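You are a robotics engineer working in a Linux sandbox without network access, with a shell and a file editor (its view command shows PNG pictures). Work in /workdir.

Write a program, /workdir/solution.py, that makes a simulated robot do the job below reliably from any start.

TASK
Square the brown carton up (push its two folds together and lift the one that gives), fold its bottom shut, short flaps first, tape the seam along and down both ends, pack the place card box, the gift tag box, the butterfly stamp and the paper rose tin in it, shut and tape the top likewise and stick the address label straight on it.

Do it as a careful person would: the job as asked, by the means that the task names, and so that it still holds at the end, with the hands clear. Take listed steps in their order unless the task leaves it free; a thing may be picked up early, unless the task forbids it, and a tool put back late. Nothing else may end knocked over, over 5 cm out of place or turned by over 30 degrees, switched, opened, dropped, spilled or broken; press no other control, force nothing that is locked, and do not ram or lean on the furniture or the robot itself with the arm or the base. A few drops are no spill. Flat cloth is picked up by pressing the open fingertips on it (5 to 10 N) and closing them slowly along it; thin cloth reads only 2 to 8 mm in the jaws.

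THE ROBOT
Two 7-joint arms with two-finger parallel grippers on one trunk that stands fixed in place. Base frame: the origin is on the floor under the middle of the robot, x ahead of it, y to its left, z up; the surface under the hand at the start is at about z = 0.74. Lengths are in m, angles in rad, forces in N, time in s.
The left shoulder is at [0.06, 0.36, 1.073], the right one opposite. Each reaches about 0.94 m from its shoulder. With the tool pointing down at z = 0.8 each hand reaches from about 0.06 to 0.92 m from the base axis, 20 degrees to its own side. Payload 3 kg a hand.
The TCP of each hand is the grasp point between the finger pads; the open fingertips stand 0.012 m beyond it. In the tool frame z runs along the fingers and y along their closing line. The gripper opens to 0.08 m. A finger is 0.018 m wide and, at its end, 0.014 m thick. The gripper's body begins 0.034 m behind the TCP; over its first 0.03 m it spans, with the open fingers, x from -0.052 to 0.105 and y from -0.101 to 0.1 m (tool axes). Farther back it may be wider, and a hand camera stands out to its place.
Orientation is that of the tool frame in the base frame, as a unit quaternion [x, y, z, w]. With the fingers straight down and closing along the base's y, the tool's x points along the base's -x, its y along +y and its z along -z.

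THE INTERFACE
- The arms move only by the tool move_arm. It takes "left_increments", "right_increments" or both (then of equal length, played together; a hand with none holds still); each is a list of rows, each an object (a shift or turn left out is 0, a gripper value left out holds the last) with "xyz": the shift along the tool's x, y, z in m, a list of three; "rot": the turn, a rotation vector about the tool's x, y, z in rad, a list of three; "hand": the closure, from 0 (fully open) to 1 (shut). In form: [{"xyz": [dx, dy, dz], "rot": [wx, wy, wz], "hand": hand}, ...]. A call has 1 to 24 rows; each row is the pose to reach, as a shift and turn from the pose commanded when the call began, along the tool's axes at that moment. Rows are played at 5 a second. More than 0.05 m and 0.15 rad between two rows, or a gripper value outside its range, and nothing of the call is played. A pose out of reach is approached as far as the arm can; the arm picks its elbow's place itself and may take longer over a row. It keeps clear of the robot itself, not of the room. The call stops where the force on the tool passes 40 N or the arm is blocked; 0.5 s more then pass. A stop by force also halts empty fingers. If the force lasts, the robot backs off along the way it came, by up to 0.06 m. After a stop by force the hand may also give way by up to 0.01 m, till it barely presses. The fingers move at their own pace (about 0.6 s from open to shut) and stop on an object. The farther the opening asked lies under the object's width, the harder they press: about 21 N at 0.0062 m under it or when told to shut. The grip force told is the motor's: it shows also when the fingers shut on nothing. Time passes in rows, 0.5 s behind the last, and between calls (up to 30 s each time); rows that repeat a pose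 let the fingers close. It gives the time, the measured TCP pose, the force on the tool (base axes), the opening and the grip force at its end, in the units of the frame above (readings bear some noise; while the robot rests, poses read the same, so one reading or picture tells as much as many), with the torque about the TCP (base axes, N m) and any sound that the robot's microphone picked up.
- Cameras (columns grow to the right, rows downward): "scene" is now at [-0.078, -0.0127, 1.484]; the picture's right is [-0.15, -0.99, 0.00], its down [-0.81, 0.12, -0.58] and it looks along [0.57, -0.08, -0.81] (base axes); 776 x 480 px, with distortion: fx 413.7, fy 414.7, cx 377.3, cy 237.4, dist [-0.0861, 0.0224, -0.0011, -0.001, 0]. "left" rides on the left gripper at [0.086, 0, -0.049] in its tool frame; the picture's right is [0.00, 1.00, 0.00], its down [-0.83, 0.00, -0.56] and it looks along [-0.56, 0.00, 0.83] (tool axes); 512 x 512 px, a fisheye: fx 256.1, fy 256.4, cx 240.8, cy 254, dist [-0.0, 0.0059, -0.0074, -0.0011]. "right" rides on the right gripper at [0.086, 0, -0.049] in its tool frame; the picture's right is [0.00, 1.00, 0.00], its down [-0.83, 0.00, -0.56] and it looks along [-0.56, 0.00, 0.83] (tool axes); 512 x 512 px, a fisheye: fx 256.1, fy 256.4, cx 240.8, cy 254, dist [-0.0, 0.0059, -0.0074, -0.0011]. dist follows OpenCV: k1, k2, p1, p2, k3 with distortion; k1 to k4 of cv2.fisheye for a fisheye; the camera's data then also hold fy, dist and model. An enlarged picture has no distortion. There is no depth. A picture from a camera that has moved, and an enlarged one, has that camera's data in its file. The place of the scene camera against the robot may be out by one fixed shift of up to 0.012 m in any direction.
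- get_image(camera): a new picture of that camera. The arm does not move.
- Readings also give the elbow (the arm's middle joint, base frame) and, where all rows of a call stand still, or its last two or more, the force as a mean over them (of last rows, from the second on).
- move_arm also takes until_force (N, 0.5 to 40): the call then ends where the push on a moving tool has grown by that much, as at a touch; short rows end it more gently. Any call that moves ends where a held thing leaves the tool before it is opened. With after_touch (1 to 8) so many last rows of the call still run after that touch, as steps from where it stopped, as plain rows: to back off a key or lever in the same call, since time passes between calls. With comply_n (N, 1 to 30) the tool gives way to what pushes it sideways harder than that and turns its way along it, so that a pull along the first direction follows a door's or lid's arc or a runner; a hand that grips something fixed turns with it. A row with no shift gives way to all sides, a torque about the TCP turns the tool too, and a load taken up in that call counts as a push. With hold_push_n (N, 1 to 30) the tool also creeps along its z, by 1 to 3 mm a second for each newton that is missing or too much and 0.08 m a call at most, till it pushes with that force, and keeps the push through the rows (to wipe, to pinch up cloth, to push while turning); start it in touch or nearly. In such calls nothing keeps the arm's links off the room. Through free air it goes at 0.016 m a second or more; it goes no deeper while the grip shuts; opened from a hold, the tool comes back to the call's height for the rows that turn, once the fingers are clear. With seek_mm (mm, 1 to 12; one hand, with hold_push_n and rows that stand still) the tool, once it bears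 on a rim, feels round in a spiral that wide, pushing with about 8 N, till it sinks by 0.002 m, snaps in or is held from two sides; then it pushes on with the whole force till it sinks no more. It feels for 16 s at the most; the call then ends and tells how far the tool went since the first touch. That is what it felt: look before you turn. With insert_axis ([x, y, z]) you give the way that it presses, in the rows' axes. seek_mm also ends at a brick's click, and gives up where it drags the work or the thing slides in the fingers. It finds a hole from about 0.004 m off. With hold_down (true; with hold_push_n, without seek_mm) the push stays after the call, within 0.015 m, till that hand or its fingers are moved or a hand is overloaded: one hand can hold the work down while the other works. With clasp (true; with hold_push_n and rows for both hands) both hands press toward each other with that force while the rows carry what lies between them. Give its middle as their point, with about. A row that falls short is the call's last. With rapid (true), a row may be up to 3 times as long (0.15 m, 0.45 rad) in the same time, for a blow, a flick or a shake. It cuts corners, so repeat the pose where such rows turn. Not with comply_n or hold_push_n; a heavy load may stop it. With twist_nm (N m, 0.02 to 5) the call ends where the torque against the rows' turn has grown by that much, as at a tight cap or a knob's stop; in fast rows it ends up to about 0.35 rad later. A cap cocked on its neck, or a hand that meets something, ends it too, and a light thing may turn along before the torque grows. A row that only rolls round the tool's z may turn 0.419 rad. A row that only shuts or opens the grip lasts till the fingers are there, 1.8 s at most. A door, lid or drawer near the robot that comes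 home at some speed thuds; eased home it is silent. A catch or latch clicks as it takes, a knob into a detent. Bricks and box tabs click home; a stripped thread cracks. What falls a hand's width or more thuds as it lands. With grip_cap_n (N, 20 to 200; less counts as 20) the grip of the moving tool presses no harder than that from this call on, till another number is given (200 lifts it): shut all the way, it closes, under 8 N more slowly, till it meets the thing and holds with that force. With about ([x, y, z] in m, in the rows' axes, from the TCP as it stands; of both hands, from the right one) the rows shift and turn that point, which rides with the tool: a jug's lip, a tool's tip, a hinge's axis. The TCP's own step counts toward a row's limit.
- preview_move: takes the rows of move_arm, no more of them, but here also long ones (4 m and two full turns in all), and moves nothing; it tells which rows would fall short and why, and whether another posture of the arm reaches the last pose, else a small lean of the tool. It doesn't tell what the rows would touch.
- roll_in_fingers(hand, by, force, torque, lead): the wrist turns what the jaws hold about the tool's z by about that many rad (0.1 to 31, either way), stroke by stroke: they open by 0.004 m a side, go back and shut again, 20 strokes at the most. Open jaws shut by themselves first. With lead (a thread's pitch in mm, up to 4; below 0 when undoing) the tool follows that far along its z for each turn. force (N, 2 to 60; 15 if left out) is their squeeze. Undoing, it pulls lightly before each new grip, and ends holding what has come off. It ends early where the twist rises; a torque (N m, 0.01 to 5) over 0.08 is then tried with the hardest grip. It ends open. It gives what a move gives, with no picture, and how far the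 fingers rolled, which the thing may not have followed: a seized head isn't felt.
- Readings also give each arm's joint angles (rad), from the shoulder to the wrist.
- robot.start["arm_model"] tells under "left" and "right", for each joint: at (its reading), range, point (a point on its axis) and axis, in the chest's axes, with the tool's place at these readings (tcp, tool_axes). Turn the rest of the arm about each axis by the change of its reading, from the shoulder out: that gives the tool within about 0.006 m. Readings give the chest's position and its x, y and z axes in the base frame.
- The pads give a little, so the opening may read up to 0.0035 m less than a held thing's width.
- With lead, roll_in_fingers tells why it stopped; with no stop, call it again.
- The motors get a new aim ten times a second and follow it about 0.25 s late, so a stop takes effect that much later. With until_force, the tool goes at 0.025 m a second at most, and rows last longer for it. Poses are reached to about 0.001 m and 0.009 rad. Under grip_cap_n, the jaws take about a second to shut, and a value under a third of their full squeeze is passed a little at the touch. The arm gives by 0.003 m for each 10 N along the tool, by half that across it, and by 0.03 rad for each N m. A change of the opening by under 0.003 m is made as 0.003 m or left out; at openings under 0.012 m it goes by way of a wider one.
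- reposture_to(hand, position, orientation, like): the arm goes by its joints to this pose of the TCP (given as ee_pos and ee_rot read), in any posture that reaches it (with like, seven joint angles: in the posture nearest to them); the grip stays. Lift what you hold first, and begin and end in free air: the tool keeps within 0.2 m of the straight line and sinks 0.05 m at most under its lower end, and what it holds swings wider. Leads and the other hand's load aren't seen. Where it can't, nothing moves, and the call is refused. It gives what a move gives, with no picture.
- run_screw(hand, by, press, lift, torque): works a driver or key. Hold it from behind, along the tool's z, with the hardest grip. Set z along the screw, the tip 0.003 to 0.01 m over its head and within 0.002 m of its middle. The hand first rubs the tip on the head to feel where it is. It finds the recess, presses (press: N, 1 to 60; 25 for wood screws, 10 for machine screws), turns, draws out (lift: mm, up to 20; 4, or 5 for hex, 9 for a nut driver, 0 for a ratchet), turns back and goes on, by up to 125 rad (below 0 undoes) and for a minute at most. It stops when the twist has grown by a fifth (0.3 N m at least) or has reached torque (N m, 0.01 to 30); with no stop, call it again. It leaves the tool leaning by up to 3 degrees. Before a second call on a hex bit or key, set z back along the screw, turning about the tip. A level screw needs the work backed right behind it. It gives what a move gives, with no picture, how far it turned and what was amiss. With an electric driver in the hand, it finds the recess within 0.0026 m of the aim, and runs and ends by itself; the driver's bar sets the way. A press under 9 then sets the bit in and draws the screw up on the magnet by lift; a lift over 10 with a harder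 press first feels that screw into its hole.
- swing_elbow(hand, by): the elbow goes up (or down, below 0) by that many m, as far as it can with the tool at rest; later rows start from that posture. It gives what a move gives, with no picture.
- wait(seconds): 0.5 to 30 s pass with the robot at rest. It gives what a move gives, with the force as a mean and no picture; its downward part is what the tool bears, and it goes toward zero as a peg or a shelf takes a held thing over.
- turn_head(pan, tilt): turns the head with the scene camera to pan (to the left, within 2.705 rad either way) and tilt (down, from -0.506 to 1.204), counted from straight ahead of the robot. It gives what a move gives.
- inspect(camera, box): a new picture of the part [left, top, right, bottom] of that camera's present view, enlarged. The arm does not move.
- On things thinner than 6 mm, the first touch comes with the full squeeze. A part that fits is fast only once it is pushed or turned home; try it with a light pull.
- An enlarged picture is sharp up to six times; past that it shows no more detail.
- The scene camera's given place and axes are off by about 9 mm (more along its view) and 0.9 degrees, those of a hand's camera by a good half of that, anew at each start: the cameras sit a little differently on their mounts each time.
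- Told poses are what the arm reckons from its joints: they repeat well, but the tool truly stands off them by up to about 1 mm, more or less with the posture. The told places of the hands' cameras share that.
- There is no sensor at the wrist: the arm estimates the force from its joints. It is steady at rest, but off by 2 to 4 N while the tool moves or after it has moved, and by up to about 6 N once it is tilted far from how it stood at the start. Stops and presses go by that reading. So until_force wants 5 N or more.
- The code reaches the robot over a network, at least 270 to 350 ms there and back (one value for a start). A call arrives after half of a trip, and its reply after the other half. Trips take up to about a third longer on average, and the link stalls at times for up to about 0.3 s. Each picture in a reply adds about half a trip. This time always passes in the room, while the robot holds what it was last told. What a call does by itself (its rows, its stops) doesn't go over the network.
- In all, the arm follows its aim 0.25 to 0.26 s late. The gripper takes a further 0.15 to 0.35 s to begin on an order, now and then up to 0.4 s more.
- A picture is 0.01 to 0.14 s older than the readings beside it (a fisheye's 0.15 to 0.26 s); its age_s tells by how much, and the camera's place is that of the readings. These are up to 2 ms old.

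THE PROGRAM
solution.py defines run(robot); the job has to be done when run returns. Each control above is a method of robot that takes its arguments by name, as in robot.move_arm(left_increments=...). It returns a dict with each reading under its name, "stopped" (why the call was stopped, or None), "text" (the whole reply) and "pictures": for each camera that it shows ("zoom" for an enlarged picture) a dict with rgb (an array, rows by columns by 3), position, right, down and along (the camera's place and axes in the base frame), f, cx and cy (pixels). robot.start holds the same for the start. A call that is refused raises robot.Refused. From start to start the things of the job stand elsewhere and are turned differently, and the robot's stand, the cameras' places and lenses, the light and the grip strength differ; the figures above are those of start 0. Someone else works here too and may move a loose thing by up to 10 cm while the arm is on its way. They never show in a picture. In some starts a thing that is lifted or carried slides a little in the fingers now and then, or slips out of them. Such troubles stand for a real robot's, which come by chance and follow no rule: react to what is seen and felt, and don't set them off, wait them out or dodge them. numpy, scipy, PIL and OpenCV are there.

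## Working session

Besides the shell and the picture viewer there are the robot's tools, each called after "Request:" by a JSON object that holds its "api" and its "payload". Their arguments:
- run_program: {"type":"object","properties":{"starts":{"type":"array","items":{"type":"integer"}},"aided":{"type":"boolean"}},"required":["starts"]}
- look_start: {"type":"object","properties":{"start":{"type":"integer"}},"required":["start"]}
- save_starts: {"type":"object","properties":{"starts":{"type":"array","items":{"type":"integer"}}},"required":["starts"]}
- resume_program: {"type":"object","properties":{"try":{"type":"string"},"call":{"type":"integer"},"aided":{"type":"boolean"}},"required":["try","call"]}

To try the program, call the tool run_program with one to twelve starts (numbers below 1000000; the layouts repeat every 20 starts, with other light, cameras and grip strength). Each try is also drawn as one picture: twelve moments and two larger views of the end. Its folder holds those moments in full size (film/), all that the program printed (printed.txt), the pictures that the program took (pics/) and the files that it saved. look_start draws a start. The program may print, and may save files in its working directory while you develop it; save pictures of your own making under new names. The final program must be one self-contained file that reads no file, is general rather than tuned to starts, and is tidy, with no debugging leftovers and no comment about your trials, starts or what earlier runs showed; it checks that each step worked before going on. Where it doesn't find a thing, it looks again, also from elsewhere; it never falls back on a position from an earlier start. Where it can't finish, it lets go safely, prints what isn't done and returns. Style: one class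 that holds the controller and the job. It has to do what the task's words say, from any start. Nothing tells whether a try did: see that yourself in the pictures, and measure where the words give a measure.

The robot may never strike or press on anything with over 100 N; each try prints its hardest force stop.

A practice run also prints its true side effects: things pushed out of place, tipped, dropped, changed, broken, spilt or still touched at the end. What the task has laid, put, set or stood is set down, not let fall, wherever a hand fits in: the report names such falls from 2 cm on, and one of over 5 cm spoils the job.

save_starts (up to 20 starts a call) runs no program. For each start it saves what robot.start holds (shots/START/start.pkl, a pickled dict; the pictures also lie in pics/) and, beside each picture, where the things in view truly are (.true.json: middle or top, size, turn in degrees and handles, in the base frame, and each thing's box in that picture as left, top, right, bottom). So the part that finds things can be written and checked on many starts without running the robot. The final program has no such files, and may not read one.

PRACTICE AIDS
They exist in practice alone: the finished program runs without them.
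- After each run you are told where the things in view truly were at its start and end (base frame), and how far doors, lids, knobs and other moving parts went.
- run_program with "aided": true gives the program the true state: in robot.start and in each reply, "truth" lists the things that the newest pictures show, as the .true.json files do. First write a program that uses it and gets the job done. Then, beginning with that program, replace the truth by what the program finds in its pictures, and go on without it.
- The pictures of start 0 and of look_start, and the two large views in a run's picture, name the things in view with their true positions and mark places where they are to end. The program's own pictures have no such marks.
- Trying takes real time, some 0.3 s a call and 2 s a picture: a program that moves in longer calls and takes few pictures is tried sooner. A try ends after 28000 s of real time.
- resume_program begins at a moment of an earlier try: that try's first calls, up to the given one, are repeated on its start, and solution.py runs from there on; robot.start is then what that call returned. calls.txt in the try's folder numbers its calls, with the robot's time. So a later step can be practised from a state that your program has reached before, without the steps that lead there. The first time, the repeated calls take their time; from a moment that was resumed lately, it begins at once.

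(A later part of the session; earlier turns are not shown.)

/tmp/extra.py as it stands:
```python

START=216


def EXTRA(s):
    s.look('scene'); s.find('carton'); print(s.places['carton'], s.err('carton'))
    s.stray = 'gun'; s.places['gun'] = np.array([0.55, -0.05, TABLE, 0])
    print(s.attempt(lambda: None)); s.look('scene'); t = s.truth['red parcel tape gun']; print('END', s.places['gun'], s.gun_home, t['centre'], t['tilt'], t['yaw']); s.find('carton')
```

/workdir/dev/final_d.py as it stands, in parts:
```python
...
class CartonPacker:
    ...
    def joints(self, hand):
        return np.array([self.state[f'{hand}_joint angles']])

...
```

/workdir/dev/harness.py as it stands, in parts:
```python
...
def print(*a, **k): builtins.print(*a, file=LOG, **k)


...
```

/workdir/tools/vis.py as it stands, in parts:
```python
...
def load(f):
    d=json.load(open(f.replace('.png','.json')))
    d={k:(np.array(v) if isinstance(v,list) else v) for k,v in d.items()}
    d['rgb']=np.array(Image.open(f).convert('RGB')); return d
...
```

```bash
cd /workdir; python3 - <<'E'
import pickle,glob,numpy as np
from scipy.spatial.transform import Rotation as R
np.set_printoptions(precision=0,suppress=True)
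n=0
for f in sorted(glob.glob('runs/*/joints.pkl'))[::-1]:
    try: j=pickle.load(open(f,'rb'))[0]
    except Exception: continue
    for i,c in enumerate(j):
        if c['control']=='move_arm' and c['stack'][-3:]==['peel_label','grip','move']:
            h='left' if 'left_increments' in c['k'] else 'right'; a=c['after'][h]; b=j[i-1]['after'][h]
            print(f[5:17],h[0],R.from_quat(a[2]).inv().apply(a[4]-b[4]),'S' if c['stopped'] else '',end=' | '); n+=1
    if n>45: break
E
```

```text
111_start259 r [ 0.  0. -0.]  | 111_start258 r [ 1.  0. -1.]  | 111_start257 r [ 0. -3. -3.]  | 111_start256 r [ 0.  1. -2.]  | 111_start255 r [-0. -0. -0.]  | 111_start254 r [  2. -17.   1.]  | 111_start253 l [ 0. -4. -3.]  | 111_start251 r [-2. -1. -1.]  | 111_start250 l [-2. -2.  1.]  | 110_start249 r [-1. -3. -3.]  | 110_start248 r [  1. -13.   2.]  | 110_start247 r [  0. -15.  -3.]  | 110_start246 r [-0. -5. -3.]  | 110_start245 l [ 0. -4. -2.]  | 110_start244 r [  0. -11.   1.]  | 110_start243 r [ 1. -1.  1.]  | 110_start242 r [ 0. -1. -1.]  | 110_start241 r [-1. -1.  1.]  | 110_start240 r [ 0. -0. -1.]  | 104_start219 r [-1. -0. -1.]  | 104_start218 r [ 0. -1. -1.]  | 104_start216 r [ 1. -8. -3.]  | 104_start212 l [ 1. -4. -3.]  | 099_start219 r [-1.  1. -1.]  | 093_start136 r [-0.  1. -1.]  | 093_start135 r [  2. -12.   1.]  | 093_start132 l [ 1. -8. -3.]  | 093_start125 l [-2.  1.  0.]  | 093_start124 r [ 1. -6. -2.]  | 093_start123 r [-0. -5. -1.] S | 093_start123 r [-2. -9. -4.]  | 093_start122 r [-1.  1. -3.]  | 093_start121 r [ 1. -9. -5.]  | 093_start120 r [ 1.  1. -0.]  | 092_start119 r [  1.   1. -13.]  | 092_start118 r [-0.  1. -2.]  | 092_start117 r [-1.  3.  0.]  | 092_start116 r [-0. -0. -1.]  | 092_start114 r [-0.  3. -1.]  | 092_start113 l [ 3. -3. -2.]  | 092_start112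 l [ 1. -1. -1.]  | 092_start111 r [-2. -2. -1.]  | 092_start110 l [ -0. -10.  -4.]  | 091_start109 r [ 0.  1. -2.]  | 091_start108 r [-1. -0. -0.]  | 091_start107 r [  1. -11.  -5.]  | 
```

View /workdir/sheet0.png

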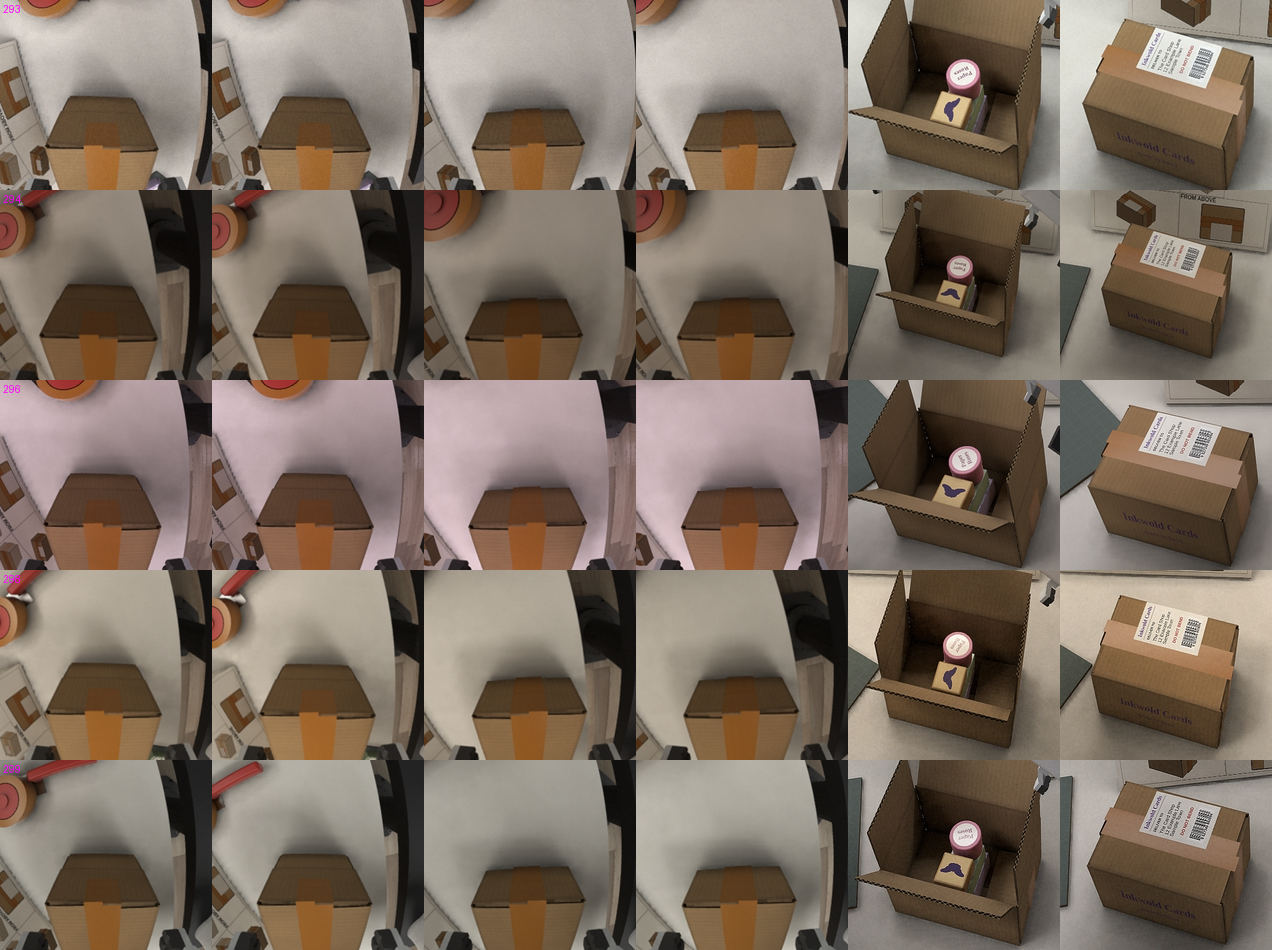

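View /workdir/sheet1.png

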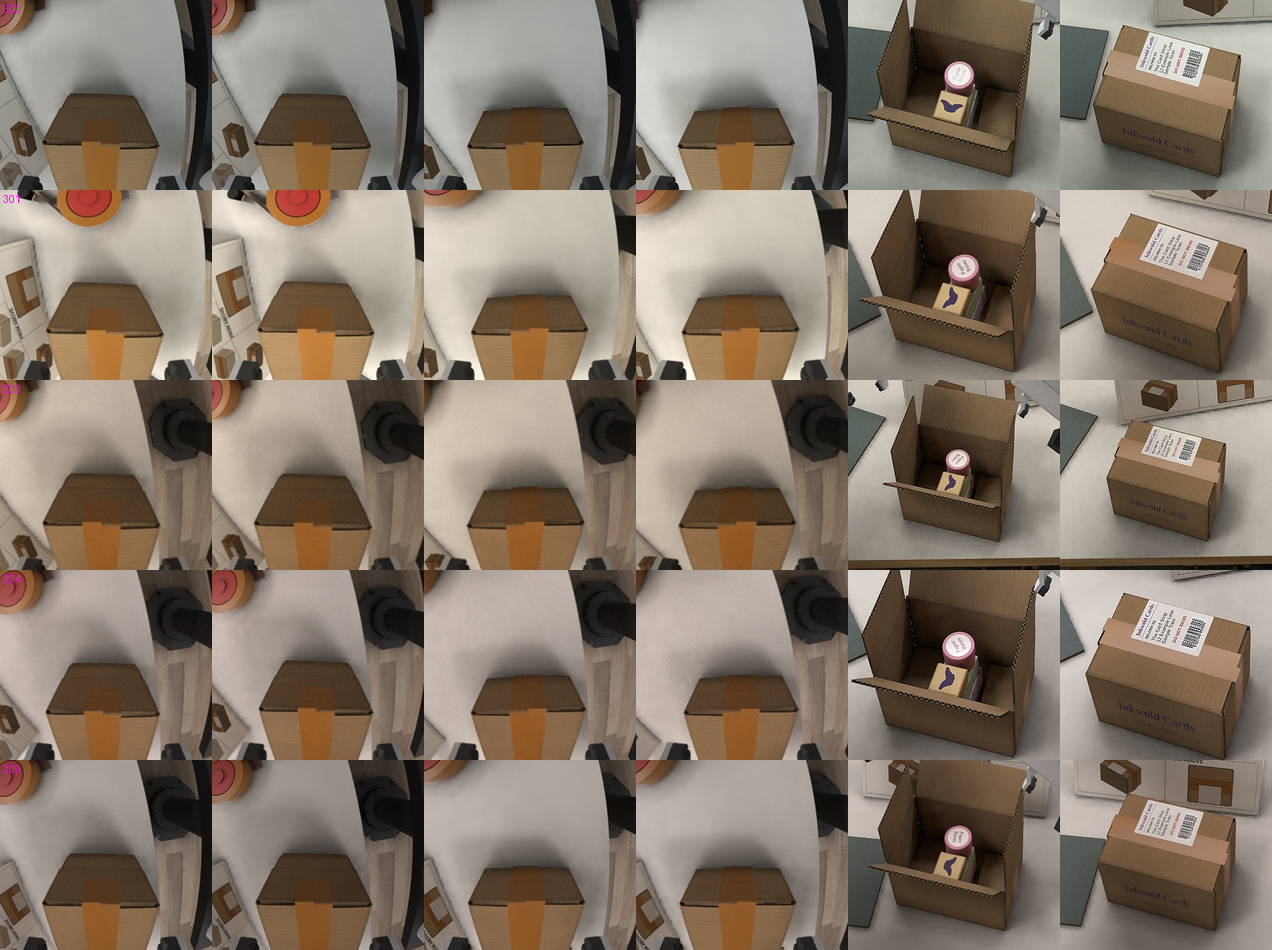

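```bash
cd /workdir && python3 tools/build.py final && cmp solution.py dev/final_d.py && echo same; wc solution.py; awk 'length>120' solution.py | wc -l
```

```text
same
  1820  11966 101003 solution.py
0
```

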